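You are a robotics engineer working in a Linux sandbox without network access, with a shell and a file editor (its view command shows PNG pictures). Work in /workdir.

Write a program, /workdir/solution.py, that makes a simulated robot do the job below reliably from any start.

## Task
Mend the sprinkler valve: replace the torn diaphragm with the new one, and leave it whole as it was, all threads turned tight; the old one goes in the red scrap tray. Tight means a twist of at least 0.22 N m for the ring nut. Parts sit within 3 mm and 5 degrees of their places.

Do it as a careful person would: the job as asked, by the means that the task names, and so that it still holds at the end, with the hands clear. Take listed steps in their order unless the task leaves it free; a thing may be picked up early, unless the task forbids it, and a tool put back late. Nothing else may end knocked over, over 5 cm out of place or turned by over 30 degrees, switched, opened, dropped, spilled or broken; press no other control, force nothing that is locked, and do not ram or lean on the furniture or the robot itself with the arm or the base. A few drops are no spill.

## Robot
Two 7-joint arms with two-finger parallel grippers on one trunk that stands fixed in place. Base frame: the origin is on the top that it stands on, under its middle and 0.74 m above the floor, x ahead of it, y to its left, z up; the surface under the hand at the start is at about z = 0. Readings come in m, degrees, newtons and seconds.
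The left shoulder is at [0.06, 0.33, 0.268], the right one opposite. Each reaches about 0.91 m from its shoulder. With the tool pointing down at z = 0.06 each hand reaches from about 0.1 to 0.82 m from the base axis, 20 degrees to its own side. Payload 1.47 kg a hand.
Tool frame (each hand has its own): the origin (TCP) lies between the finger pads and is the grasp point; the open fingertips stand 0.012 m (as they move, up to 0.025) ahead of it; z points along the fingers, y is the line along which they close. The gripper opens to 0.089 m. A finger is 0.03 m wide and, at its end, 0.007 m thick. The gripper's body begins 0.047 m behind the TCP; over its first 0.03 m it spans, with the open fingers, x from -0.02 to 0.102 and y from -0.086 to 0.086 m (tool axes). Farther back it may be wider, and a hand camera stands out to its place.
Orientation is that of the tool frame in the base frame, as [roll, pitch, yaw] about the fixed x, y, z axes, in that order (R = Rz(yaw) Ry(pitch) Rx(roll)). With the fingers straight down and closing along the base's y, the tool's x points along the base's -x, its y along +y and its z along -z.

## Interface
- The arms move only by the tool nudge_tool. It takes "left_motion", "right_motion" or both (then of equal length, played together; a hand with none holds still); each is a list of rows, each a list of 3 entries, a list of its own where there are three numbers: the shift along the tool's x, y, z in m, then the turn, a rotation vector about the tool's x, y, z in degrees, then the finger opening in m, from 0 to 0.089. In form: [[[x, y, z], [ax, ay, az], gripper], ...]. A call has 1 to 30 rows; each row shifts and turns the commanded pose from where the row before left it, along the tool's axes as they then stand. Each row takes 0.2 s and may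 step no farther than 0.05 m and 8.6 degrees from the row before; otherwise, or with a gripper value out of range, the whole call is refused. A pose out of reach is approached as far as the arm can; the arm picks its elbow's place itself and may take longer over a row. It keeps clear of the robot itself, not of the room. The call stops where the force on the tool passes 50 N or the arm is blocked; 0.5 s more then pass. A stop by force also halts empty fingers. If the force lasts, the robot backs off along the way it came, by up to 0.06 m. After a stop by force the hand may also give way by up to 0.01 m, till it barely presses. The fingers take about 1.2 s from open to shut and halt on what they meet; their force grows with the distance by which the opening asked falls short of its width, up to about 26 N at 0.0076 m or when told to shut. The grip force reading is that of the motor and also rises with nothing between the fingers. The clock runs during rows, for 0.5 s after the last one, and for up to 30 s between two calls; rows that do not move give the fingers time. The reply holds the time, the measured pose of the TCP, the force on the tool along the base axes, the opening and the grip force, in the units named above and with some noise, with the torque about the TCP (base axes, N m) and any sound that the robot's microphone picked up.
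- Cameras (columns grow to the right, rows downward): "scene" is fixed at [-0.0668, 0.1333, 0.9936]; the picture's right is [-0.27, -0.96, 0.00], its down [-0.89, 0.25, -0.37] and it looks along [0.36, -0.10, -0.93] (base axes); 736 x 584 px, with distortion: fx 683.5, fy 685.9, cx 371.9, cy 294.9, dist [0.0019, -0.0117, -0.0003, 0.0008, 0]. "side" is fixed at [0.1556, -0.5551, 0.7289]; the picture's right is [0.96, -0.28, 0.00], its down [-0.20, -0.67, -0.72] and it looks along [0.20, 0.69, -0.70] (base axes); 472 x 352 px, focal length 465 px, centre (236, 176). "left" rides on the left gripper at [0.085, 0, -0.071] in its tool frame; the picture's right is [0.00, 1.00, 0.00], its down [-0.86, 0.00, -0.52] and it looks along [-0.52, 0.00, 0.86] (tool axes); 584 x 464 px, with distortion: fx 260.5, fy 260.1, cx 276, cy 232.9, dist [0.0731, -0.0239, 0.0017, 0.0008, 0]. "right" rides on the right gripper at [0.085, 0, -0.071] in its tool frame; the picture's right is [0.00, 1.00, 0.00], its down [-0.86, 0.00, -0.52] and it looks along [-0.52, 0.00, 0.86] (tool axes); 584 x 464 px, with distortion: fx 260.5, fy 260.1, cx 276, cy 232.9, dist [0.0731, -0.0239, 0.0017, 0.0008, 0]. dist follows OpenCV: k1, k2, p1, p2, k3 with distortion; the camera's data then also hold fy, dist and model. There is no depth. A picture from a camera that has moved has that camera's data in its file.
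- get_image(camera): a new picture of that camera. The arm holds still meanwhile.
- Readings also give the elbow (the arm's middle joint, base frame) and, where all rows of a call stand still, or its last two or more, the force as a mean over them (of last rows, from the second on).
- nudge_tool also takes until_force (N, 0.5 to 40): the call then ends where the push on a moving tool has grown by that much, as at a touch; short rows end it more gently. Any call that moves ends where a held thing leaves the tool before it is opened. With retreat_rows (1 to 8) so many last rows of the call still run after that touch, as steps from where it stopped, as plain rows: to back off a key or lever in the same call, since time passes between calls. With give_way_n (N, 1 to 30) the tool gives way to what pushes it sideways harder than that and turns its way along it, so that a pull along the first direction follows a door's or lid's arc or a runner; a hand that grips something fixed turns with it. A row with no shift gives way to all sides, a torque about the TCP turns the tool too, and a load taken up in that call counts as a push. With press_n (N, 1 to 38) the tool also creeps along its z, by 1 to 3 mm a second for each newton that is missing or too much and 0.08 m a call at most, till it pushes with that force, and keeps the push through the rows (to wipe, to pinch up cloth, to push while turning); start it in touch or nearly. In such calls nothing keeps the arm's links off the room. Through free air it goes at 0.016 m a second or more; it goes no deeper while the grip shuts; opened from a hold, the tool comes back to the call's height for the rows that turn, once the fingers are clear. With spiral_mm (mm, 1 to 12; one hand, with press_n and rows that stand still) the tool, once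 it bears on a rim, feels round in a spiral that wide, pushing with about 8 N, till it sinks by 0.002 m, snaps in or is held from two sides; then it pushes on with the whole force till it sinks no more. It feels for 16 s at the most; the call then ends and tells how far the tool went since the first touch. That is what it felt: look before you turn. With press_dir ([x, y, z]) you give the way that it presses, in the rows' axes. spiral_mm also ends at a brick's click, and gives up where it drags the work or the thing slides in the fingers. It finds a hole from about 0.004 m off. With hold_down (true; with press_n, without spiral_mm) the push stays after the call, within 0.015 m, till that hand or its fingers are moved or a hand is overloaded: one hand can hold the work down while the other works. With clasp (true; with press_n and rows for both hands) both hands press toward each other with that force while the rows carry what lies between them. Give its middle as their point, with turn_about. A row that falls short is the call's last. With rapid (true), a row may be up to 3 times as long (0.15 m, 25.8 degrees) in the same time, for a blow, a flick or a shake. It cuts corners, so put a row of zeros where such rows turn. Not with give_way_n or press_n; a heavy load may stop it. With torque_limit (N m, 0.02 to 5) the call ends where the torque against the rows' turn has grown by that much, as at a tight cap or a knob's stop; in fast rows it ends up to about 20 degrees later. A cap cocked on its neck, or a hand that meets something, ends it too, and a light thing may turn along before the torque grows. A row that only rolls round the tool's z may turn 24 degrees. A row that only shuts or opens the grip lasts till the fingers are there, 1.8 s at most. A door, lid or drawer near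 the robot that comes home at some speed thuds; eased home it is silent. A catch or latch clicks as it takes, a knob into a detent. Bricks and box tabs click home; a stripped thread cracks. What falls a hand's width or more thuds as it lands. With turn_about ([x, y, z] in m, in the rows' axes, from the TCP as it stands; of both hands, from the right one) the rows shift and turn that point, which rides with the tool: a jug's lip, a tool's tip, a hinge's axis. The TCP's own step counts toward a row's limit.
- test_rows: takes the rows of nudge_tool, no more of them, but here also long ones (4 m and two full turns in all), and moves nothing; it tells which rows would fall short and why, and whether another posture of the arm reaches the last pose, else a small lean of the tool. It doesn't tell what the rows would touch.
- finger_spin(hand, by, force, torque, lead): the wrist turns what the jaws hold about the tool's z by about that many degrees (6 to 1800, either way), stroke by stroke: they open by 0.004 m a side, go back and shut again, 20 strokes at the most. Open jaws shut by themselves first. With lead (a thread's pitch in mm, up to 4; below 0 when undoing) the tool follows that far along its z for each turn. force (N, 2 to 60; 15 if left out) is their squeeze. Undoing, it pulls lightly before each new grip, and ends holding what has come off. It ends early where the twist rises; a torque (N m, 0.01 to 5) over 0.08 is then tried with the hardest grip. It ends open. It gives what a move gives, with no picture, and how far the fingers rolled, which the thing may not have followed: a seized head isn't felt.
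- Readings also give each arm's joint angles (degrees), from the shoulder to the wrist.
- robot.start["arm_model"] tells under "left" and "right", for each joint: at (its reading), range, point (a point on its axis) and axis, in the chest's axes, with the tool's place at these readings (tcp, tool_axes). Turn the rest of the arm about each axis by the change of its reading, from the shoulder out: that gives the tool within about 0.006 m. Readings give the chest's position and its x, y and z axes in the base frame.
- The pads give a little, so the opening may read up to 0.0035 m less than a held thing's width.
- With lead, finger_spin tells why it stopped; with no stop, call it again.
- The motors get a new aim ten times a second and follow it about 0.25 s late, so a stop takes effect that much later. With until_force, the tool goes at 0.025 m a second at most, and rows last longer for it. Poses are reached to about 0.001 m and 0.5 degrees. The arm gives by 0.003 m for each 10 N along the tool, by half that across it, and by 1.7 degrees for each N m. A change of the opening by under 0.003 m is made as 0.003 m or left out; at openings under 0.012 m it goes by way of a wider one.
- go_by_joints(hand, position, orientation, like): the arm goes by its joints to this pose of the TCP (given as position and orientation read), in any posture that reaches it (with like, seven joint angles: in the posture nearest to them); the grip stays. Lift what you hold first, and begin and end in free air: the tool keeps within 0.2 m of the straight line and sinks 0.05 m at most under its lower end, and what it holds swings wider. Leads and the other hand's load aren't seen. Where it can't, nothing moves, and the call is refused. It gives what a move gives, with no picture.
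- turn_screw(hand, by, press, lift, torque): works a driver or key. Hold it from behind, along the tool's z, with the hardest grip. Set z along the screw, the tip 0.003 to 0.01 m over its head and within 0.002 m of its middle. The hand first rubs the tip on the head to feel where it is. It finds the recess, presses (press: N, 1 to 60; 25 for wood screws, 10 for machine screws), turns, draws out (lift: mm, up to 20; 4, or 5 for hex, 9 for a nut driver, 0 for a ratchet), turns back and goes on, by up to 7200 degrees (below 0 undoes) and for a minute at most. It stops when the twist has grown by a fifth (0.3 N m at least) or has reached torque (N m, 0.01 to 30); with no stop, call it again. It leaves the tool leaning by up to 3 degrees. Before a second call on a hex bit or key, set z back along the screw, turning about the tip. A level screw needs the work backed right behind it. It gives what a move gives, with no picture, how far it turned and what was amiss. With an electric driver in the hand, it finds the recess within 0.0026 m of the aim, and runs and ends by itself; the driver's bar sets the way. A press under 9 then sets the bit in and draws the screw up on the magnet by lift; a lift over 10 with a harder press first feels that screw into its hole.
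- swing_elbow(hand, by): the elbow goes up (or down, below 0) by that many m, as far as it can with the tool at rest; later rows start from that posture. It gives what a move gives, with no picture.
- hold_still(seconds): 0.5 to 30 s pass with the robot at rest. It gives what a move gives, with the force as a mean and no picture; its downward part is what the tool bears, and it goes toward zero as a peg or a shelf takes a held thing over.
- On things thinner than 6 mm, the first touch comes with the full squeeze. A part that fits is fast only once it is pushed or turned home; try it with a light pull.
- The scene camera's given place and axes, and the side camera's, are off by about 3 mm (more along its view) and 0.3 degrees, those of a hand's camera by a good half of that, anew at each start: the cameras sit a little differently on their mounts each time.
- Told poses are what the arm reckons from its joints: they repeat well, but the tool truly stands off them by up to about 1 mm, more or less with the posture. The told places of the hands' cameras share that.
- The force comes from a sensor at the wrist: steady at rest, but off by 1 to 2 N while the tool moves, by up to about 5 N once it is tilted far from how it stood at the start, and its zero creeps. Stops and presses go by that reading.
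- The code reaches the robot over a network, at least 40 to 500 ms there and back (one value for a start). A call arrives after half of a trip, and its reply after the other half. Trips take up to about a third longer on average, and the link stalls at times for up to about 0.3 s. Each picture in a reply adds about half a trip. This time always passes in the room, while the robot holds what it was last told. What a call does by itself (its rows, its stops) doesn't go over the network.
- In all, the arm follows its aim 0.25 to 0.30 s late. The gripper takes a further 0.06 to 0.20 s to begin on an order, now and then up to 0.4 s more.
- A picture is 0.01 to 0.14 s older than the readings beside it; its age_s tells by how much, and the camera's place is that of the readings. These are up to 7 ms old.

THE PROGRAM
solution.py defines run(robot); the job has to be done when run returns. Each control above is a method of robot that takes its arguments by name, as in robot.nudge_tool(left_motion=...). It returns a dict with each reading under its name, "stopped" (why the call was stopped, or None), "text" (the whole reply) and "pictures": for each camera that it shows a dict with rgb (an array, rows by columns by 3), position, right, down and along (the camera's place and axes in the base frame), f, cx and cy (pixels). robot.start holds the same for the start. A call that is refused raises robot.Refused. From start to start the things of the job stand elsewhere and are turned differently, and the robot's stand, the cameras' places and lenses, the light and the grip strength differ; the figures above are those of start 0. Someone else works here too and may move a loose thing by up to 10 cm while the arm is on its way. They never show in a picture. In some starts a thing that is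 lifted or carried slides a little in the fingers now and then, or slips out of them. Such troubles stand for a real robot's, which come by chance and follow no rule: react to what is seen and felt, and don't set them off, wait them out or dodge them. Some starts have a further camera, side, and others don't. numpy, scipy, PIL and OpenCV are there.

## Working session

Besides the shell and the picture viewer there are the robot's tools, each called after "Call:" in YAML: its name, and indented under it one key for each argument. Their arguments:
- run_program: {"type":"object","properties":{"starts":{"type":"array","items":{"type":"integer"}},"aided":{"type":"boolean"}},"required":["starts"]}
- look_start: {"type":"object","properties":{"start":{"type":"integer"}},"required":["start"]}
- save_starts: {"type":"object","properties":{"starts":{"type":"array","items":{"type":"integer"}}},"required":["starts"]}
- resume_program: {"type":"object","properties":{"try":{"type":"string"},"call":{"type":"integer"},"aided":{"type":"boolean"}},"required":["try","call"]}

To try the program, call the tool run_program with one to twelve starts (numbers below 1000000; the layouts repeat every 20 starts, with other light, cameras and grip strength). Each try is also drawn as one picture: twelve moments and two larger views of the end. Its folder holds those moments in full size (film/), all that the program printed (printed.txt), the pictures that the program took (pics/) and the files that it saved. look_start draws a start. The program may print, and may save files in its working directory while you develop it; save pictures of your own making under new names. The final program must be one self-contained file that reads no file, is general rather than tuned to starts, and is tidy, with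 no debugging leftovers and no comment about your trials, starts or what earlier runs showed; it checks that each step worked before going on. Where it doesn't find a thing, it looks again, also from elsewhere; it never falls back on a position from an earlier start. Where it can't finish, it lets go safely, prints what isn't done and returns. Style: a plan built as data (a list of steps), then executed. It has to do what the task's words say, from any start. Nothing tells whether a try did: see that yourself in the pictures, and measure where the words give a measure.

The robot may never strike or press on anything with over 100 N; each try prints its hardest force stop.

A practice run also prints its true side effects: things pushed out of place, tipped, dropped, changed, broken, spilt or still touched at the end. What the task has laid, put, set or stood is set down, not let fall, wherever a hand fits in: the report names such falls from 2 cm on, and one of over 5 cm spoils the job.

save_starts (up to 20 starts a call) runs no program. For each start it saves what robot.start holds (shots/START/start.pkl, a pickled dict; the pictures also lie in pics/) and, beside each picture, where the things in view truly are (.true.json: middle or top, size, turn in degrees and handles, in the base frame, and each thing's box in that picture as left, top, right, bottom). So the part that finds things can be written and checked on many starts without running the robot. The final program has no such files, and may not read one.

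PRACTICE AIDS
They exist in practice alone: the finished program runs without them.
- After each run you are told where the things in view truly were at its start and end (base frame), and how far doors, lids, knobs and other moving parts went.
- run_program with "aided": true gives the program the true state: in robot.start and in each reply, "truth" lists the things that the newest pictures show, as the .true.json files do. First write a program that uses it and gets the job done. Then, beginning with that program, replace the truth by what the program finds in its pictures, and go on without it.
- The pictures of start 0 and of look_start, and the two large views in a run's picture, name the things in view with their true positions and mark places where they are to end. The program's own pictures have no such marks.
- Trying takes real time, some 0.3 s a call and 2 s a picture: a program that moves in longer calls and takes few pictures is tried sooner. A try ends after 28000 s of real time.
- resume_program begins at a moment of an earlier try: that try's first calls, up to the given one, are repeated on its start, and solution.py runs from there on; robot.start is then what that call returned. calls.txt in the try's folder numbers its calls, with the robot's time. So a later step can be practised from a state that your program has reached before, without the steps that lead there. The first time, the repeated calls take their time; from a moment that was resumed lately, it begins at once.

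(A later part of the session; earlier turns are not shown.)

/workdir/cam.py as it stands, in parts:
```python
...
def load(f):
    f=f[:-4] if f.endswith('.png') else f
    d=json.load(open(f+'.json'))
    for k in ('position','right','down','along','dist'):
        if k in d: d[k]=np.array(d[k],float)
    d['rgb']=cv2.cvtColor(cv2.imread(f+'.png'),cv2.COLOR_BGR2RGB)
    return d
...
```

```bash
cd /workdir; ls runs/014_start7; head -30 runs/014_start7/calls.txt | cut -c1-250; head -5 runs/014_start10/printed.txt | cut -c1-300; for s in 4 5 6 8 9 11 13 14 15; do sed -n 1,3p runs/014_start$s/printed.txt | cut -c1-260 | grep -v strokes; done; python3 -c "
import pickle,numpy as np
for s in range(20):
    d=pickle.load(open(f'shots/{s}/start.pkl','rb'))
    print(s,d['left_position'],d['left_joint angles'],d['right_position'],d['right_joint angles'], list(d['pictures']))
print(d['arm_model'])
print(d.keys())
"
```

```text
calls.txt
film
film.png
log.pkl
pics
printed.txt
solution.py
1 3.6 s nudge_tool
2 5.5 s nudge_tool
3 5.7 s get_image
4 8.8 s nudge_tool
5 8.9 s get_image
6 10.5 s nudge_tool
7 10.6 s get_image
8 11.9 s nudge_tool
9 12.1 s get_image
10 14.0 s nudge_tool
11 15.1 s nudge_tool
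12 16.6 s nudge_tool
13 19.4 s nudge_tool
14 21.1 s nudge_tool
15 25.6 s nudge_tool
16 27.3 s nudge_tool
17 30.1 s nudge_tool
18 31.8 s nudge_tool
19 36.6 s nudge_tool
20 38.3 s nudge_tool
21 38.5 s get_image
22 41.1 s nudge_tool
23 41.3 s get_image
24 41.5 s get_image
25 42.5 s nudge_tool
26 42.7 s get_image
27 45.3 s nudge_tool
28 45.4 s get_image
29 45.6 s get_image
30 45.7 s test_rows
V [0.23 0.17] spots [array([0.14, 0.14]), array([0.33, 0.09]), array([0.14, 0.06])]
strokes 4
 t 60.5 p [0.2302, 0.17, 0.1099] err [ 0.1 -0.1 -0.1] [-0.   0.   0.1] F [0.2, 0.1, -0.2] T [-0.01, 0.03, -0.01] w 0.0587 gf 27.0 q [25, -43, 22, 171, 20, 51, 74] 
   nut free 60.5 [-0.1 -0.1 15.9] tilt 0 w 0.0587 
   nut lifted 63.2 [-0.1  0.1 16.2] tilt 0 w 0.0587 
V [0.23 0.07] spots [array([0.14, 0.12]), array([0.33, 0.1 ]), array([0.33, 0.18])]
 t 54.5 p [0.2305, 0.0702, 0.1098] err [ 0.1  0.1 -0. ] [ 0.2  0.  -0.1] F [0.1, -0.3, -0.5] T [0.05, 0.02, 0.0] w 0.0588 gf 27.3 q [20, -25, 39, 157, 22, 45, 85] 
V [0.38 0.12] spots [array([0.29, 0.12]), array([0.29, 0.04]), array([0.29, 0.2 ])]
 t 56.0 p [0.3801, 0.1193, 0.11] err [-0.1 -0.4 -0. ] [-0.   0.  -0.1] F [-0.1, 0.0, -0.3] T [0.0, -0.01, 0.0] w 0.0588 gf 27.6 q [31, -6, 3, 144, 0, 41, 78] 
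V [0.33 0.12] spots [array([0.24, 0.12]), array([0.24, 0.04]), array([0.24, 0.2 ])]
 t 66.7 p [0.3299, 0.1196, 0.1116] err [ 0.  -0.2 -0.2] [0.1 0.  0.1] F [-0.5, -0.3, -0.2] T [0.04, -0.07, 0.01] w 0.0589 gf 27.5 q [50, -14, -12, 152, -4, 41, 86] 
V [0.23 0.07] spots [array([0.14, 0.07]), array([0.33, 0.07]), array([ 0.14, -0.01])]
 t 58.9 p [0.2299, 0.0701, 0.109] err [-0.1  0.1 -0.4] [-0.1  0.   0. ] F [-0.4, -0.1, -0.3] T [0.01, -0.06, 0.0] w 0.0588 gf 26.9 q [22, -24, 37, 158, 21, 44, 86] 
V [0.28 0.12] spots [array([0.19, 0.12]), array([0.38, 0.12]), array([0.19, 0.04])]
 t 76.9 p [0.2802, 0.1199, 0.1122] err [ 0.3 -0.1  0.1] [ 0. -0.  0.] F [0.5, 0.1, -0.5] T [-0.02, 0.09, 0.0] w 0.0588 gf 27.6 q [26, -23, 19, 159, 10, 43, 81] 
V [0.28 0.07] spots [array([0.19, 0.07]), array([0.38, 0.07]), array([ 0.19, -0.01])]
 t 68.2 p [0.2807, 0.0708, 0.1114] err [ 0.2  0.6 -0. ] [-0.  0.  0.] F [0.0, 0.1, -0.2] T [-0.02, -0.01, 0.0] w 0.0588 gf 27.1 q [33, -14, 17, 153, 7, 41, 90] 
V [0.38 0.12] spots [array([0.29, 0.12]), array([0.48, 0.18]), array([0.29, 0.04])]
 t 54.7 p [0.3804, 0.1196, 0.1091] err [ 0.3 -0.2 -0.1] [ 0.  0. -0.] F [0.5, 0.1, 0.1] T [-0.02, 0.07, 0.01] w 0.0589 gf 27.2 q [45, -5, -12, 144, -2, 41, 80] 
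V [0.33 0.12] spots [array([0.24, 0.12]), array([0.24, 0.04]), array([0.24, 0.2 ])]
 t 52.4 p [0.3297, 0.1202, 0.109] err [-0.1 -0.  -0.3] [0.1 0.  0.1] F [-0.1, -0.1, -0.4] T [0.02, -0.02, 0.0] w 0.0588 gf 26.8 q [40, -13, -2, 153, -1, 41, 84] 
V [0.23 0.07] spots [array([0.33, 0.07]), array([0.14, 0.12]), array([0.33, 0.15])]
 t 55.7 p [0.2298, 0.0703, 0.1099] err [-0.1  0.1  0.1] [ 0.1  0.  -0.2] F [-0.1, 0.2, -0.3] T [-0.03, -0.02, -0.01] w 0.0589 gf 27.3 q [20, -25, 38, 158, 22, 45, 85] 
0 [0.3341, 0.2049, 0.3831] [66.0, -38.6, -26.2, 120.5, -16.0, 94.8, -136.3] [0.3858, -0.0658, 0.3401] [36.8, -11.5, 2.0, 110.7, 0.3, 80.8, -141.3] ['scene', 'right', 'left', 'side']
1 [0.3795, 0.0974, 0.4192] [37.5, -13.4, -1.2, 99.5, -0.3, 93.9, -143.6] [0.3139, -0.2342, 0.3721] [61.2, -44.9, -23.8, 126.1, -16.7, 96.0, -138.0] ['scene', 'right', 'left', 'side']
2 [0.387, 0.2536, 0.3241] [75.2, -43.4, -42.7, 125.7, -27.8, 89.1, -138.1] [0.3661, -0.139, 0.3785] [60.8, -23.8, -21.8, 113.4, -8.7, 89.1, -139.2] ['scene', 'right', 'left', 'side']
3 [0.3795, 0.2648, 0.33] [50.2, -35.0, -28.1, 127.3, -15.7, 84.6, -151.9] [0.4597, -0.0494, 0.3406] [30.5, 1.9, 4.7, 96.2, -0.2, 81.9, -144.9] ['scene', 'right', 'left', 'side']
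4 [0.3394, 0.1963, 0.3653] [62.7, -36.9, -24.8, 123.2, -14.5, 90.8, -137.7] [0.3603, -0.1534, 0.3877] [56.6, -25.7, -19.2, 113.7, -8.2, 90.7, -141.0] ['scene', 'right', 'left', 'side']
5 [0.3788, 0.2664, 0.3293] [64.8, -40.9, -37.0, 126.8, -23.2, 88.0, -144.0] [0.3796, -0.0955, 0.4159] [44.8, -13.5, -7.0, 100.0, -1.8, 93.4, -142.2] ['scene', 'right', 'left', 'side']
6 [0.3193, 0.228, 0.4201] [77.4, -44.8, -29.6, 114.7, -21.1, 105.2, -130.2] [0.3812, -0.0904, 0.3813] [39.9, -14.3, -2.6, 106.7, -0.8, 87.5, -142.6] ['scene', 'right', 'left', 'side']
7 [0.3307, 0.3992, 0.3896] [-51.6, -41.2, 22.2, 121.9, 14.4, 97.0, 147.2] [0.3193, 0.024, 0.4071] [31.8, -6.2, 20.3, 93.8, 2.1, 92.0, -128.1] ['scene', 'right', 'left', 'side']
8 [0.3833, 0.0813, 0.3651] [42.8, -13.3, -4.5, 108.4, -1.0, 84.8, -141.4] [0.3323, -0.2079, 0.416] [65.2, -36.7, -24.8, 114.1, -14.7, 99.7, -137.6] ['scene', 'right', 'left', 'side']
9 [0.3463, 0.1818, 0.4068] [68.0, -32.7, -26.7, 113.1, -14.1, 96.5, -136.5] [0.3845, -0.077, 0.3898] [39.4, -11.9, -1.2, 103.0, -0.3, 88.8, -141.7] ['scene', 'right', 'left', 'side']
10 [0.3852, 0.3612, 0.3446] [78.4, -60.1, -45.9, 121.2, -40.1, 105.0, -141.0] [0.4628, 0.02, 0.3584] [32.2, 12.0, 10.3, 81.0, -2.2, 87.2, -137.5] ['scene', 'right', 'left', 'side']
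11 [0.374, 0.1155, 0.3597] [39.3, -18.7, -4.0, 114.2, -1.3, 84.4, -144.4] [0.3387, -0.197, 0.4023] [64.5, -35.2, -24.8, 115.8, -14.0, 96.6, -137.8] ['scene', 'right', 'left', 'side']
12 [0.4104, 0.4581, 0.3534] [-32.8, -20.6, 10.2, 116.6, 3.6, 83.7, 156.5] [0.3924, 0.0015, 0.4082] [40.1, 0.3, 4.8, 86.9, -0.1, 92.6, -135.1] ['scene', 'right', 'left', 'side']
13 [0.3298, 0.211, 0.3835] [63.3, -39.3, -24.6, 121.3, -15.3, 95.1, -137.6] [0.3761, -0.1092, 0.3937] [47.2, -16.9, -9.9, 106.7, -2.8, 89.9, -142.3] ['scene', 'right', 'left', 'side']
14 [0.3306, 0.21, 0.4087] [67.1, -38.3, -25.9, 115.8, -15.9, 99.2, -136.3] [0.3818, -0.086, 0.3747] [44.1, -13.9, -6.0, 107.3, -1.4, 86.5, -141.6] ['scene', 'right', 'left', 'side']
15 [0.3524, 0.1709, 0.3453] [61.1, -31.5, -23.8, 123.8, -12.2, 85.7, -138.5] [0.3748, -0.1133, 0.3174] [53.8, -19.7, -16.2, 121.2, -5.6, 77.9, -140.4] ['scene', 'right', 'left', 'side']
16 [0.3255, 0.2176, 0.4233] [73.4, -40.8, -28.2, 113.3, -18.6, 103.3, -133.0] [0.385, -0.071, 0.3678] [38.7, -11.7, -0.1, 106.5, 0.0, 85.3, -141.5] ['scene', 'right', 'left', 'side']
17 [0.3699, 0.1278, 0.3473] [40.1, -21.0, -5.6, 118.1, -2.0, 82.8, -144.9] [0.3562, -0.1628, 0.33] [59.7, -29.9, -23.0, 125.5, -11.3, 82.6, -139.1] ['scene', 'right', 'left', 'side']
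18 [0.3636, 0.1453, 0.384] [63.0, -25.2, -23.5, 113.2, -9.8, 90.3, -138.5] [0.3596, -0.1547, 0.3358] [58.7, -28.0, -21.8, 123.6, -10.1, 82.8, -139.5] ['scene', 'right', 'left', 'side']
19 [0.361, 0.1519, 0.3333] [54.6, -26.7, -18.7, 123.6, -8.4, 82.0, -140.9] [0.3587, -0.1566, 0.3244] [60.6, -29.0, -23.6, 125.7, -11.3, 81.4, -138.6] ['scene', 'right', 'left', 'side']
{'left': {'at': [54.63, -26.74, -18.66, 123.62, -8.36, 81.98, -140.91], 'range': [[-175.0, 175.0], [-116.0, 118.0], [-175.0, 175.0], [-3.0, 181.0], [-175.0, 175.0], [-95.0, 178.0], [-175.0, 175.0]], 'point': [[0.06, 0.33, 0.0], [0.06, 0.33, 0.0], [-0.0163, 0.4375, 0.2617], [0.0231, 0.411, 0.2841], [0.302, 0.1995, 0.3122], [0.302, 0.1995, 0.3122], [0.3611, 0.1517, 0.2153]], 'axis': [[0.0, 0.0, -1.0], [0.8154, 0.5789, 0.0], [0.2605, -0.3669, -0.8931], [0.6071, 0.7815, -0.144], [-0.7694, 0.6234, 0.1395], [0.6295, 0.777, 0.0], [-0.0001, 0.0, 1.0]], 'slides': [False, False, False, False, False, False, False], 'tcp': [0.3611, 0.1517, 0.0655], 'tool_axes': [[-1.0, -0.0014, -0.0001], [-0.0014, 1.0, 0.0], [0.0001, 0.0, -1.0]]}, 'right': {'at': [60.63, -28.97, -23.6, 125.75, -11.33, 81.37, -138.56], 'range': [[-175.0, 175.0], [-116.0, 118.0], [-175.0, 175.0], [-3.0, 181.0], [-175.0, 175.0], [-95.0, 178.0], [-175.0, 175.0]], 'point': [[0.06, -0.33, 0.0], [0.06, -0.33, 0.0], [-0.0096, -0.4537, 0.2564], [0.0293, -0.4273, 0.2797], [0.3018, -0.207, 0.3031], [0.3018, -0.207, 0.3031], [0.3587, -0.1568, 0.2061]], 'axis': [[0.0, 0.0, 1.0], [-0.8715, 0.4905, 0.0], [-0.2376, -0.4221, 0.8749], [-0.6269, 0.7546, 0.1939], [0.741, 0.6543, -0.1508], [-0.6619, 0.7496, -0.0003], [-0.0003, -0.0007, -1.0]], 'slides': [False, False, False, False, False, False, False], 'tcp': [0.3587, -0.1569, 0.0563], 'tool_axes': [[-1.0, -0.0001, 0.0003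], [-0.0001, 1.0, -0.0007], [-0.0003, -0.0007, -1.0]]}}
dict_keys(['stopped', 'text', 'clock', 'left_position', 'left_orientation', 'left_wrist_force', 'left_torque', 'left_grip_width', 'left_gripper_force', 'left_joint angles', 'left_elbow', 'right_position', 'right_orientation', 'right_wrist_force', 'right_torque', 'right_grip_width', 'right_gripper_force', 'right_joint angles', 'right_elbow', 'chest position', 'chest axes', 'pictures', 'arm_model'])
```

```bash
cd /workdir
python3 -c "
import json,glob,numpy as np
for s in range(20):
    T={}
    for f in glob.glob(f'shots/{s}/pics/*.true.json'):
        d=json.load(open(f))
        for t in (d if isinstance(d,list) else d.get('things',d)):
            if 'centre' in t: T[t['name']]=t
    o=[]
    for n in ('ring nut','new diaphragm','red scrap tray'):
        if n in T:
            c=np.array(T[n]['centre'][:2]); o.append('%s (%.3f,%.3f) L%.2f R%.2f'%(n[:4],*c,np.linalg.norm(c-[.06,.33]),np.linalg.norm(c-[.06,-.33])))
    print(s,' | '.join(o),'| leaf',T['leaflet']['centre'][:2],T['leaflet']['yaw'], T.get('red scrap tray',{}).get('yaw'))
print(list(T))
"; grep -n -B3 -A8 DROPPED runs/014_start10/printed.txt | cut -c1-220; cat cam.py
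```

```text
0 ring (0.330,0.120) L0.34 R0.52 | new  (0.185,-0.134) L0.48 R0.23 | red  (0.201,0.051) L0.31 R0.41 | leaf [0.555, 0.246] -80.0 56.0
1 ring (0.230,0.020) L0.35 R0.39 | new  (0.081,-0.055) L0.39 R0.28 | red  (0.290,-0.250) L0.62 R0.24 | leaf [0.461, 0.127] -91.0 -90.0
2 ring (0.380,0.120) L0.38 R0.55 | new  (0.188,-0.100) L0.45 R0.26 | red  (0.325,-0.149) L0.55 R0.32 | leaf [0.624, 0.082] -106.0 -165.0
3 ring (0.230,0.120) L0.27 R0.48 | new  (0.126,-0.197) L0.53 R0.15 | red  (0.127,0.087) L0.25 R0.42 | leaf [0.464, 0.17] -94.0 -96.0
4 ring (0.230,0.070) L0.31 R0.43 | new  (0.143,0.032) L0.31 R0.37 | red  (0.171,-0.208) L0.55 R0.16 | leaf [0.451, -0.006] -108.0 108.0
5 ring (0.380,0.120) L0.38 R0.55 | new  (0.184,-0.094) L0.44 R0.27 | red  (0.400,-0.074) L0.53 R0.43 | leaf [0.604, 0.171] -85.0 8.0
6 ring (0.330,0.120) L0.34 R0.52 | new  (0.167,-0.023) L0.37 R0.33 | red  (0.346,-0.134) L0.55 R0.35 | leaf [0.557, 0.237] -94.0 97.0
7 ring (0.230,0.170) L0.23 R0.53 | new  (0.245,-0.023) L0.40 R0.36 | leaf [0.475, 0.085] -73.0 None
8 ring (0.230,0.070) L0.31 R0.43 | new  (0.231,-0.328) L0.68 R0.17 | red  (0.258,-0.146) L0.52 R0.27 | leaf [0.485, 0.102] -99.0 -6.0
9 ring (0.280,0.120) L0.30 R0.50 | new  (0.171,-0.042) L0.39 R0.31 | red  (0.225,-0.160) L0.52 R0.24 | leaf [0.556, 0.007] -90.0 -175.0
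10 ring (0.230,0.170) L0.23 R0.53 | new  (0.089,-0.048) L0.38 R0.28 | leaf [0.453, 0.2] -76.0 None
11 ring (0.280,0.070) L0.34 R0.46 | new  (0.221,-0.166) L0.52 R0.23 | red  (0.340,-0.200) L0.60 R0.31 | leaf [0.544, 0.144] -102.0 -90.0
12 ring (0.230,0.220) L0.20 R0.58 | new  (0.327,0.154) L0.32 R0.55 | red  (0.290,-0.050) L0.44 R0.36 | leaf [0.513, 0.301] -86.0 -90.0
13 ring (0.380,0.120) L0.38 R0.55 | new  (0.212,-0.009) L0.37 R0.36 | red  (0.282,-0.142) L0.52 R0.29 | leaf [0.607, 0.096] -106.0 -131.0
14 ring (0.330,0.120) L0.34 R0.52 | new  (0.289,-0.110) L0.50 R0.32 | red  (0.390,-0.150) L0.58 R0.38 | leaf [0.541, 0.233] -91.0 -90.0
15 ring (0.230,0.070) L0.31 R0.43 | new  (0.147,0.031) L0.31 R0.37 | red  (0.186,-0.182) L0.53 R0.19 | leaf [0.472, -0.028] -100.0 -153.0
16 ring (0.330,0.120) L0.34 R0.52 | new  (0.128,-0.024) L0.36 R0.31 | red  (0.279,-0.174) L0.55 R0.27 | leaf [0.575, 0.032] -93.0 150.0
17 ring (0.180,0.070) L0.29 R0.42 | new  (0.061,-0.209) L0.54 R0.12 | red  (0.240,-0.200) L0.56 R0.22 | leaf [0.391, 0.101] -96.0 -90.0
18 ring (0.230,0.070) L0.31 R0.43 | new  (0.316,0.018) L0.40 R0.43 | red  (0.290,-0.200) L0.58 R0.26 | leaf [0.494, 0.038] -80.0 -90.0
19 ring (0.280,0.070) L0.34 R0.46 | new  (0.369,-0.095) L0.53 R0.39 | red  (0.172,-0.125) L0.47 R0.23 | leaf [0.538, 0.144] -89.0 -45.0
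['new diaphragm', 'valve bonnet', 'ring nut', 'leaflet', 'red scrap tray']
47-   bonnet gripped 236.0 [ 0.2  0.1 31.1] tilt 0 w 0.0239 
48-   bonnet lifted 238.6 [-0.  -0.1 31.6] tilt 0 w 0.0239 
49-   bonnet up 240.6 [  1.1  -1.  135.4] tilt 0 w 0.0 stopped in row 4 (left hand): the held thing left the tool; the commanded pose i
50:   DROPPED {'name': 'valve bonnet', 'centre': [0.329, 0.088, 0.032], 'size': [0.047, 0.047, 0.063], 'yaw': -90.0, 'tilt': 0, 'foot_top_z': [0.0, 0.063]} [0.3299 0.0891 0.1673] []
51-   bonnet gripped 254.7 [-0.3 -0.  31.1] tilt 0 w 0.0239 
52-   bonnet lifted 257.2 [ 0.1 -0.  32.1] tilt 0 w 0.0239 
53-   bonnet up 259.4 [-0.2 -0.6 32.2] tilt 0 w 0.0239 
54-   bonnet carried 261.8 [ 0.1 -0.8 30.8] tilt 0 w 0.0239 
55-   bonnet hover 263.3 [-0.6  0.1 31.7] tilt 0 w 0.0239 
56-  in t 269.2 p [0.2303, 0.1699, 0.138] err [ 0.3 -0.1  0. ] [-0.2 -0.1 -0. ] F [-1.3, 0.0, 0.5] T [0.07, -0.06, -0.01] w 0.0239 gf 27.8 q [72, -51, -31, 168, -27, 61, -115] stopped in row 17 (left hand): the force on 
57-   bonnet inserted 269.2 [ 0.4  0.2 31. ] tilt 0 w 0.0239 stopped in row 17 (left hand): the force on the tool changed by as much as was a
58-bonnet put [0.23, 0.17, 0.107] 0
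import json,cv2,numpy as np
def load(f):
    f=f[:-4] if f.endswith('.png') else f
    d=json.load(open(f+'.json'))
    for k in ('position','right','down','along','dist'):
        if k in d: d[k]=np.array(d[k],float)
    d['rgb']=cv2.cvtColor(cv2.imread(f+'.png'),cv2.COLOR_BGR2RGB)
    return d
def proj(c,P):
    P=np.asarray(P,float)-c['position']
    z=P@c['along'];x=P@c['right']/z;y=P@c['down']/z
    k1,k2,p1,p2,k3=c.get('dist',np.zeros(5));r=x*x+y*y;s=1+k1*r+k2*r*r+k3*r**3
    return np.stack([c['f']*(x*s+2*p1*x*y+p2*(r+2*x*x))+c['cx'],c.get('fy',c['f'])*(y*s+p1*(r+2*y*y)+2*p2*x*y)+c['cy']],-1)
def ray(c,uv):
    K=np.array([[c['f'],0,c['cx']],[0,c.get('fy',c['f']),c['cy']],[0,0,1]])
    n=cv2.undistortPoints(np.array(uv,float).reshape(-1,1,2),K,c.get('dist',np.zeros(5)))[:,0]
    return n[:,:1]*c['right']+n[:,1:]*c['down']+c['along']
def onz(c,uv,z):
    d=ray(c,uv);return c['position']+d*((z-c['position'][2])/d[:,2:])
def circ(c,r,z,n=90):
    a=np.linspace(0,2*np.pi,n);return np.stack([c[0]+r*np.cos(a),c[1]+r*np.sin(a),z+0*a],1)
def draw(c,curves,box,sc=4,gamma=0.65):
    x0,y0,x1,y1=box
    im=(255*(c['rgb'][y0:y1,x0:x1,::-1]/255.)**gamma).astype('uint8')
    im=cv2.resize(im,None,fx=sc,fy=sc,interpolation=cv2.INTER_CUBIC)
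    for k,P in enumerate(curves):
        for u in (proj(c,P)-[x0,y0]+0.5)*sc-0.5:
            cv2.circle(im,tuple(int(round(t)) for t in u),1,[(0,255,255),(255,0,255),(255,255,0),(0,0,255),(255,255,255)][k%5],-1)
    return cv2.rotate(im,cv2.ROTATE_180)
def rect(c,hx,hy,z,n=30):
    t=np.linspace(-1,1,n);o=np.ones(n)
    return np.concatenate([np.stack([c[0]+hx*a,c[1]+hy*b,z*o],1) for a,b in((t,o),(t,-o),(o,t),(-o,t))])
```

Call:
save_starts:
  starts: [20,21,22,23,24,25,26,27,28,29,30,31,32,33,34,35,36,37,38,39]

```text
shots/20: start.pkl, pics/000_scene.true.json, pics/000_right.true.json, pics/000_left.true.json, pics/000_side.true.json
shots/21: start.pkl, pics/000_scene.true.json, pics/000_right.true.json, pics/000_left.true.json, pics/000_side.true.json
shots/22: start.pkl, pics/000_scene.true.json, pics/000_right.true.json, pics/000_left.true.json, pics/000_side.true.json
shots/23: start.pkl, pics/000_scene.true.json, pics/000_right.true.json, pics/000_left.true.json, pics/000_side.true.json
shots/24: start.pkl, pics/000_scene.true.json, pics/000_right.true.json, pics/000_left.true.json, pics/000_side.true.json
shots/25: start.pkl, pics/000_scene.true.json, pics/000_right.true.json, pics/000_left.true.json, pics/000_side.true.json
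shots/26: start.pkl, pics/000_scene.true.json, pics/000_right.true.json, pics/000_left.true.json, pics/000_side.true.json
shots/27: start.pkl, pics/000_scene.true.json, pics/000_right.true.json, pics/000_left.true.json, pics/000_side.true.json
shots/28: start.pkl, pics/000_scene.true.json, pics/000_right.true.json, pics/000_left.true.json, pics/000_side.true.json
shots/29: start.pkl, pics/000_scene.true.json, pics/000_right.true.json, pics/000_left.true.json, pics/000_side.true.json
shots/30: start.pkl, pics/000_scene.true.json, pics/000_right.true.json, pics/000_left.true.json, pics/000_side.true.json
shots/31: start.pkl, pics/000_scene.true.json, pics/000_right.true.json, pics/000_left.true.json, pics/000_side.true.json
shots/32: start.pkl, pics/000_scene.true.json, pics/000_right.true.json, pics/000_left.true.json, pics/000_side.true.json
shots/33: start.pkl, pics/000_scene.true.json, pics/000_right.true.json, pics/000_left.true.json, pics/000_side.true.json
shots/34: start.pkl, pics/000_scene.true.json, pics/000_right.true.json, pics/000_left.true.json, pics/000_side.true.json
shots/35: start.pkl, pics/000_scene.true.json, pics/000_right.true.json, pics/000_left.true.json, pics/000_side.true.json
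shots/36: start.pkl, pics/000_scene.true.json, pics/000_right.true.json, pics/000_left.true.json, pics/000_side.true.json
shots/37: start.pkl, pics/000_scene.true.json, pics/000_right.true.json, pics/000_left.true.json, pics/000_side.true.json
shots/38: start.pkl, pics/000_scene.true.json, pics/000_right.true.json, pics/000_left.true.json, pics/000_side.true.json
shots/39: start.pkl, pics/000_scene.true.json, pics/000_right.true.json, pics/000_left.true.json, pics/000_side.true.json
```

```bash
cd /workdir; cat > tr.py <<'E'
import json,glob
def truth(s):
    T={}
    for f in glob.glob(f'/workdir/shots/{s}/pics/*.true.json'):
        d=json.load(open(f))
        for t in (d if isinstance(d,list) else d.get('things',d)):
            if 'centre' in t: T[t['name']]=t
    return T
E
python3 -c "
from tr import *
import pickle
for s in range(20):
    A,B=truth(s),truth(s+20)
    a,b=[pickle.load(open(f'shots/{k}/start.pkl','rb')) for k in (s,s+20)]
    print(s,[ (A[n]['centre']==B[n]['centre']) if n in A and n in B else None for n in ('ring nut','new diaphragm','red scrap tray','leaflet')], a['left_position']==b['left_position'], b['left_joint angles'][6],b['right_joint angles'][6],[round(x,2) for x in a['pictures']['scene']['position']],[round(x,2) for x in b['pictures']['scene']['position']], 'side' in b['pictures'])
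"
```

```text
0 [True, True, True, False] False -151.3 -141.1 [np.float64(-0.07), np.float64(0.13), np.float64(0.99)] [np.float64(-0.03), np.float64(0.1), np.float64(1.01)] True
1 [True, True, True, True] False -140.6 -138.8 [np.float64(0.1), np.float64(0.14), np.float64(1.07)] [np.float64(-0.14), np.float64(-0.26), np.float64(0.99)] True
2 [True, True, True, True] False -134.5 -140.3 [np.float64(0.06), np.float64(0.03), np.float64(1.04)] [np.float64(-0.1), np.float64(-0.18), np.float64(1.34)] True
3 [True, True, None, True] False 152.3 -132.0 [np.float64(-0.06), np.float64(0.03), np.float64(0.99)] [np.float64(0.08), np.float64(0.07), np.float64(1.11)] True
4 [True, True, True, True] False -139.8 -140.4 [np.float64(-0.07), np.float64(0.14), np.float64(0.95)] [np.float64(-0.12), np.float64(-0.15), np.float64(0.95)] True
5 [True, True, True, True] False -134.9 -142.1 [np.float64(-0.16), np.float64(0.33), np.float64(1.3)] [np.float64(-0.01), np.float64(0.29), np.float64(0.97)] True
6 [True, True, True, True] False -138.9 -141.5 [np.float64(-0.12), np.float64(0.18), np.float64(1.04)] [np.float64(-0.09), np.float64(0.2), np.float64(1.03)] True
7 [True, True, None, True] False -148.1 -139.5 [np.float64(-0.12), np.float64(-0.12), np.float64(0.99)] [np.float64(-0.03), np.float64(-0.19), np.float64(0.98)] True
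8 [True, True, True, True] False -140.2 -138.0 [np.float64(-0.13), np.float64(-0.15), np.float64(1.0)] [np.float64(-0.11), np.float64(0.04), np.float64(0.99)] True
9 [True, True, True, True] False -135.0 -141.3 [np.float64(-0.1), np.float64(0.13), np.float64(0.95)] [np.float64(-0.13), np.float64(-0.25), np.float64(1.28)] True
10 [True, True, None, True] False 151.4 -140.9 [np.float64(-0.02), np.float64(-0.04), np.float64(1.0)] [np.float64(-0.15), np.float64(-0.08), np.float64(1.33)] True
11 [True, True, True, True] False -137.6 -140.6 [np.float64(-0.04), np.float64(0.02), np.float64(1.02)] [np.float64(-0.03), np.float64(0.03), np.float64(1.02)] True
12 [True, True, True, True] False 159.6 -137.9 [np.float64(-0.04), np.float64(0.12), np.float64(1.0)] [np.float64(0.01), np.float64(0.02), np.float64(0.97)] True
13 [True, True, True, True] False -137.8 -141.0 [np.float64(-0.02), np.float64(0.24), np.float64(1.36)] [np.float64(0.11), np.float64(-0.11), np.float64(1.03)] True
14 [True, True, True, False] False -135.5 -140.2 [np.float64(0.02), np.float64(-0.13), np.float64(1.01)] [np.float64(-0.02), np.float64(-0.04), np.float64(1.0)] True
15 [True, True, True, True] False -134.4 -140.5 [np.float64(-0.09), np.float64(0.13), np.float64(0.93)] [np.float64(0.04), np.float64(-0.05), np.float64(0.97)] True
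16 [True, True, True, True] False -144.0 -141.2 [np.float64(-0.01), np.float64(-0.14), np.float64(1.02)] [np.float64(-0.07), np.float64(0.19), np.float64(0.97)] True
17 [True, True, True, True] False -140.1 -137.4 [np.float64(-0.14), np.float64(-0.05), np.float64(0.99)] [np.float64(0.1), np.float64(-0.1), np.float64(1.03)] True
18 [True, True, True, True] False -143.3 -141.7 [np.float64(0.01), np.float64(-0.23), np.float64(0.93)] [np.float64(-0.04), np.float64(-0.03), np.float64(0.94)] True
19 [True, True, True, True] False -138.8 -140.1 [np.float64(-0.1), np.float64(-0.08), np.float64(0.97)] [np.float64(0.05), np.float64(0.01), np.float64(1.02)] True
```

```bash
cd /workdir; cat > lg.py <<'E'
import pickle,glob,numpy as np,cv2,functools
@functools.lru_cache(None)
def log(run):
    return pickle.load(open(glob.glob(f'/workdir/runs/{run}')[0]+'/log.pkl','rb'))
def sheet(ims,cols,path='/workdir/tmp/m1.png',labels=None):
    h=max(i.shape[0] for i in ims);w=max(i.shape[1] for i in ims)
    rows=-(-len(ims)//cols);out=np.zeros((rows*h,cols*w,3),'uint8')
    for k,i in enumerate(ims):
        if i.ndim==2: i=np.dstack([i]*3)
        i=np.ascontiguousarray(i)
        if labels: cv2.putText(i,str(labels[k]),(3,12),0,0.42,(255,255,0),1)
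        out[k//cols*h:k//cols*h+i.shape[0],k%cols*w:k%cols*w+i.shape[1]]=i
    cv2.imwrite(path,out[...,::-1])
E
python3 -c "
from lg import *
L=log('014_start9')
print([e['tag'] for e in L])
print({k:(v if k!='rgb' else v.shape) for k,v in L[2]['pic'].items()})
sel=[]
for tag,n in (('high',0),('valve',0),('new:far',0),('new:hover',0),('new:open',0),('spring:hover',1),('bonnet:hover',1),('nut:hover',0),('new:hover',-1)):
    E=[e for e in L if e['tag']==tag]; sel.append(E[n])
sheet([e['pic']['rgb'] for e in sel],3,labels=[e['tag'] for e in sel])
"
```

```text
['survey', 'high', 'valve', 'valve:low', 'nut:free', 'nut:lifted', 'nut:carried', 'nut:low', 'nut:released', 'nut:after', 'bonnet:far', 'bonnet:hover', 'bonnet:open', 'bonnet:gripped', 'bonnet:lifted', 'bonnet:carried', 'bonnet:low', 'bonnet:released', 'bonnet:after', 'spring:far', 'spring:hover', 'spring:open', 'spring:gripped', 'spring:lifted', 'spring:up', 'spring:carried', 'spring:low', 'spring:released', 'spring:after', 'old:far', 'old:hover', 'old:open', 'old:gripped', 'old:lifted', 'old:up', 'old:carried', 'old:low', 'old:released', 'old:after', 'new:far', 'new:hover', 'new:open', 'new:gripped', 'new:lifted', 'new:up', 'new:carried', 'new:hover', 'new:inserted', 'new:released', 'new:after', 'spring:far', 'spring:hover', 'spring:open', 'spring:far', 'spring:hover', 'spring:open', 'spring:gripped', 'spring:lifted', 'spring:up', 'spring:carried', 'spring:hover', 'spring:inserted', 'spring:released', 'spring:after', 'bonnet:far', 'bonnet:hover', 'bonnet:open', 'bonnet:gripped', 'bonnet:lifted', 'bonnet:up', 'bonnet:carried', 'bonnet:hover', 'bonnet:inserted', 'bonnet:released', 'bonnet:after', 'nut:far', 'nut:hover', 'nut:open', 'nut:gripped', 'nut:lifted', 'nut:up', 'nut:carried', 'nut:hover', 'nut:inserted', 'nut:stroke',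 'nut:stroke', 'nut:stroke', 'nut:stroke', 'nut:stroke', 'end']
{'position': array([0.1952, 0.1211, 0.271 ]), 'right': array([-1.5e-03,  1.0e+00, -6.0e-04]), 'down': array([0.8561, 0.0016, 0.5167]), 'along': array([ 5.167e-01,  4.000e-04, -8.561e-01]), 'f': 260.5, 'cx': 276.0, 'cy': 232.9, 'fy': 260.1, 'dist': array([ 0.0731, -0.0239,  0.0017,  0.0008,  0.    ]), 'model': 'radial', 'age_s': 0.127, 'rgb': (464, 584, 3)}
```

View /workdir/tmp/m1.png

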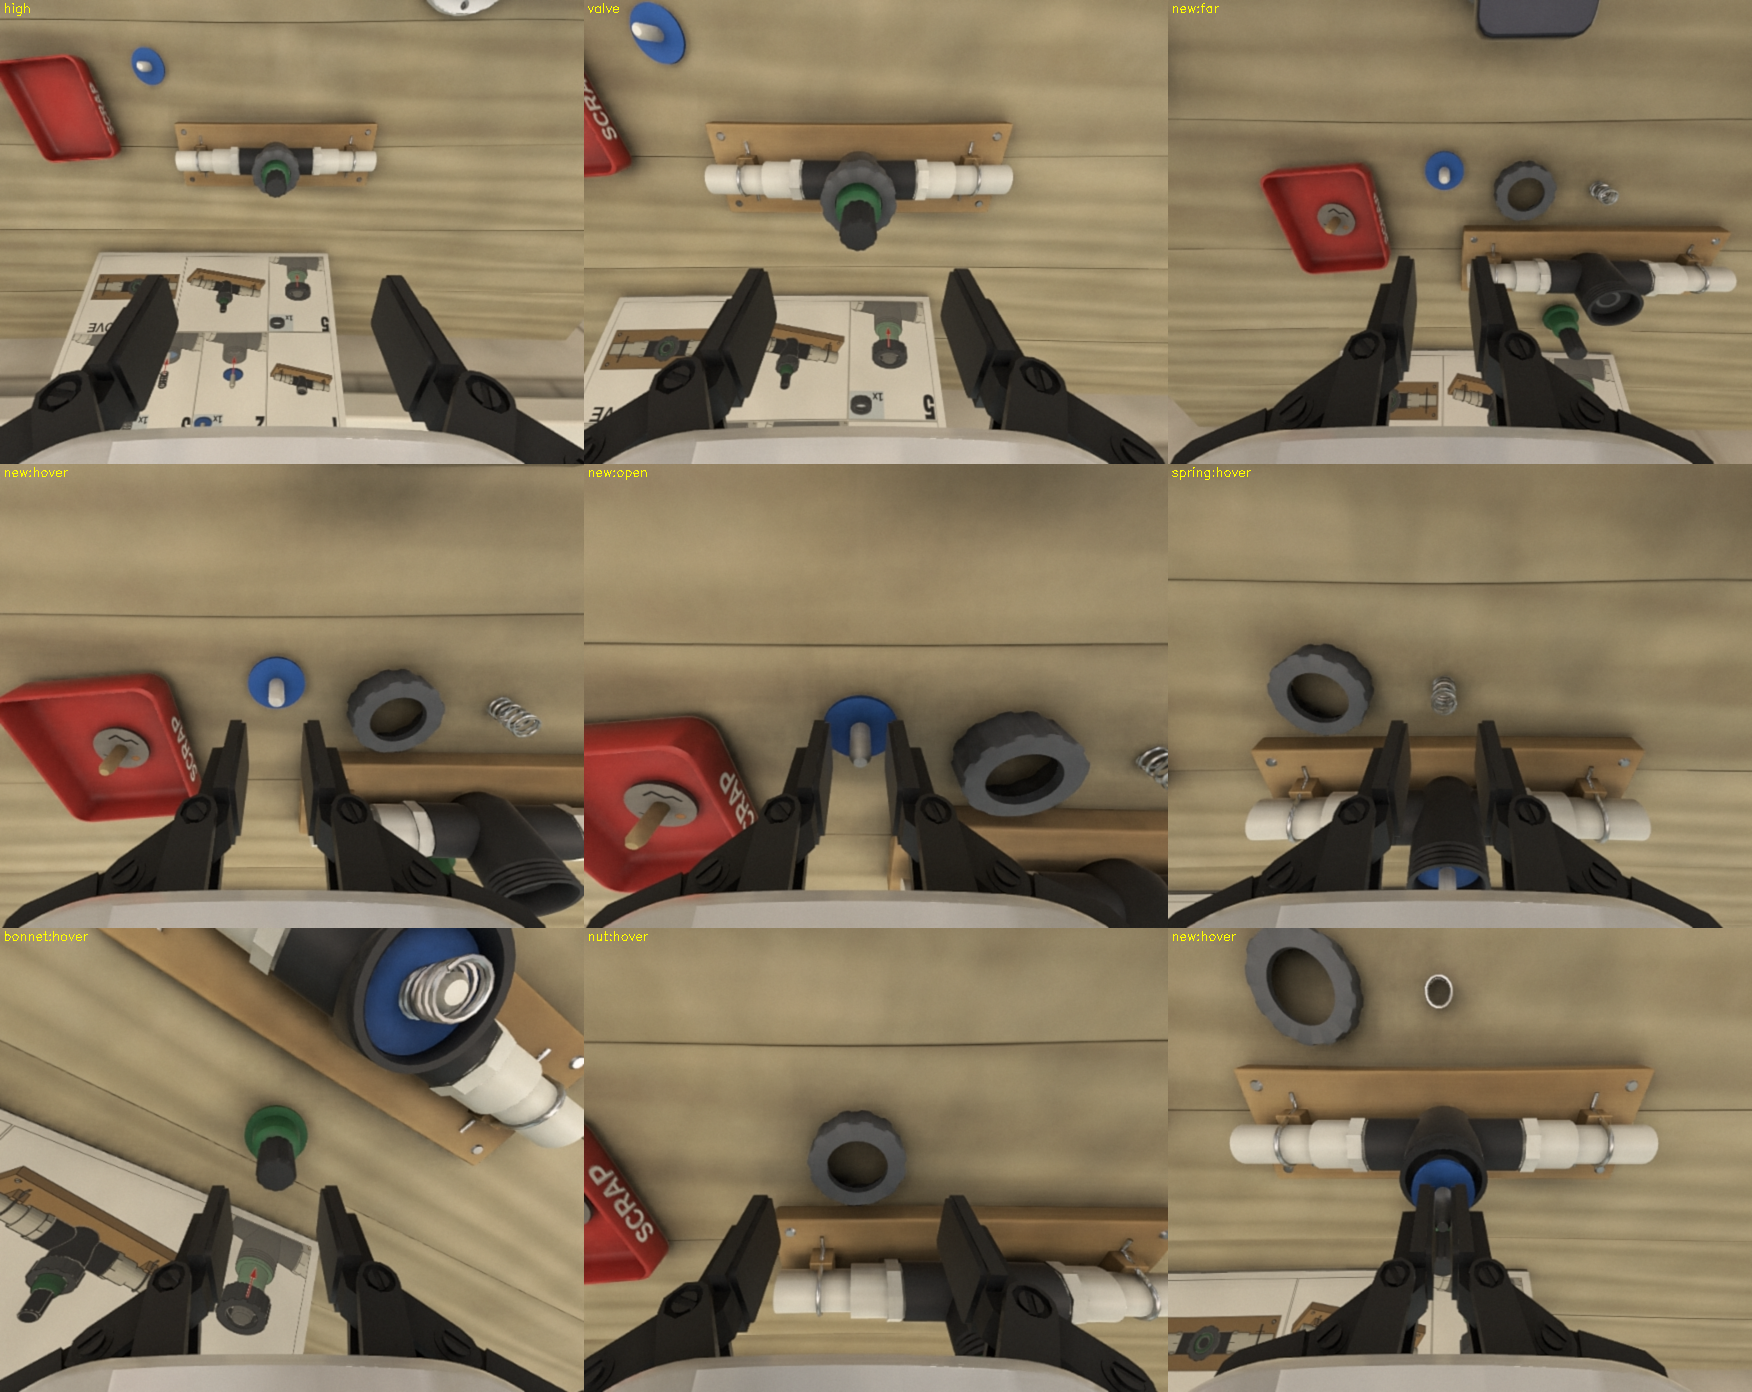

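```bash
cd /workdir; python3 -c "
from lg import *
R=['014_start%d'%s for s in range(4,16)]
sheet([cv2.resize(log(r)[0]['pic']['rgb'],None,fx=.66,fy=.66,interpolation=cv2.INTER_AREA) for r in R],4,labels=R)
"
```

```text
(no output)
```

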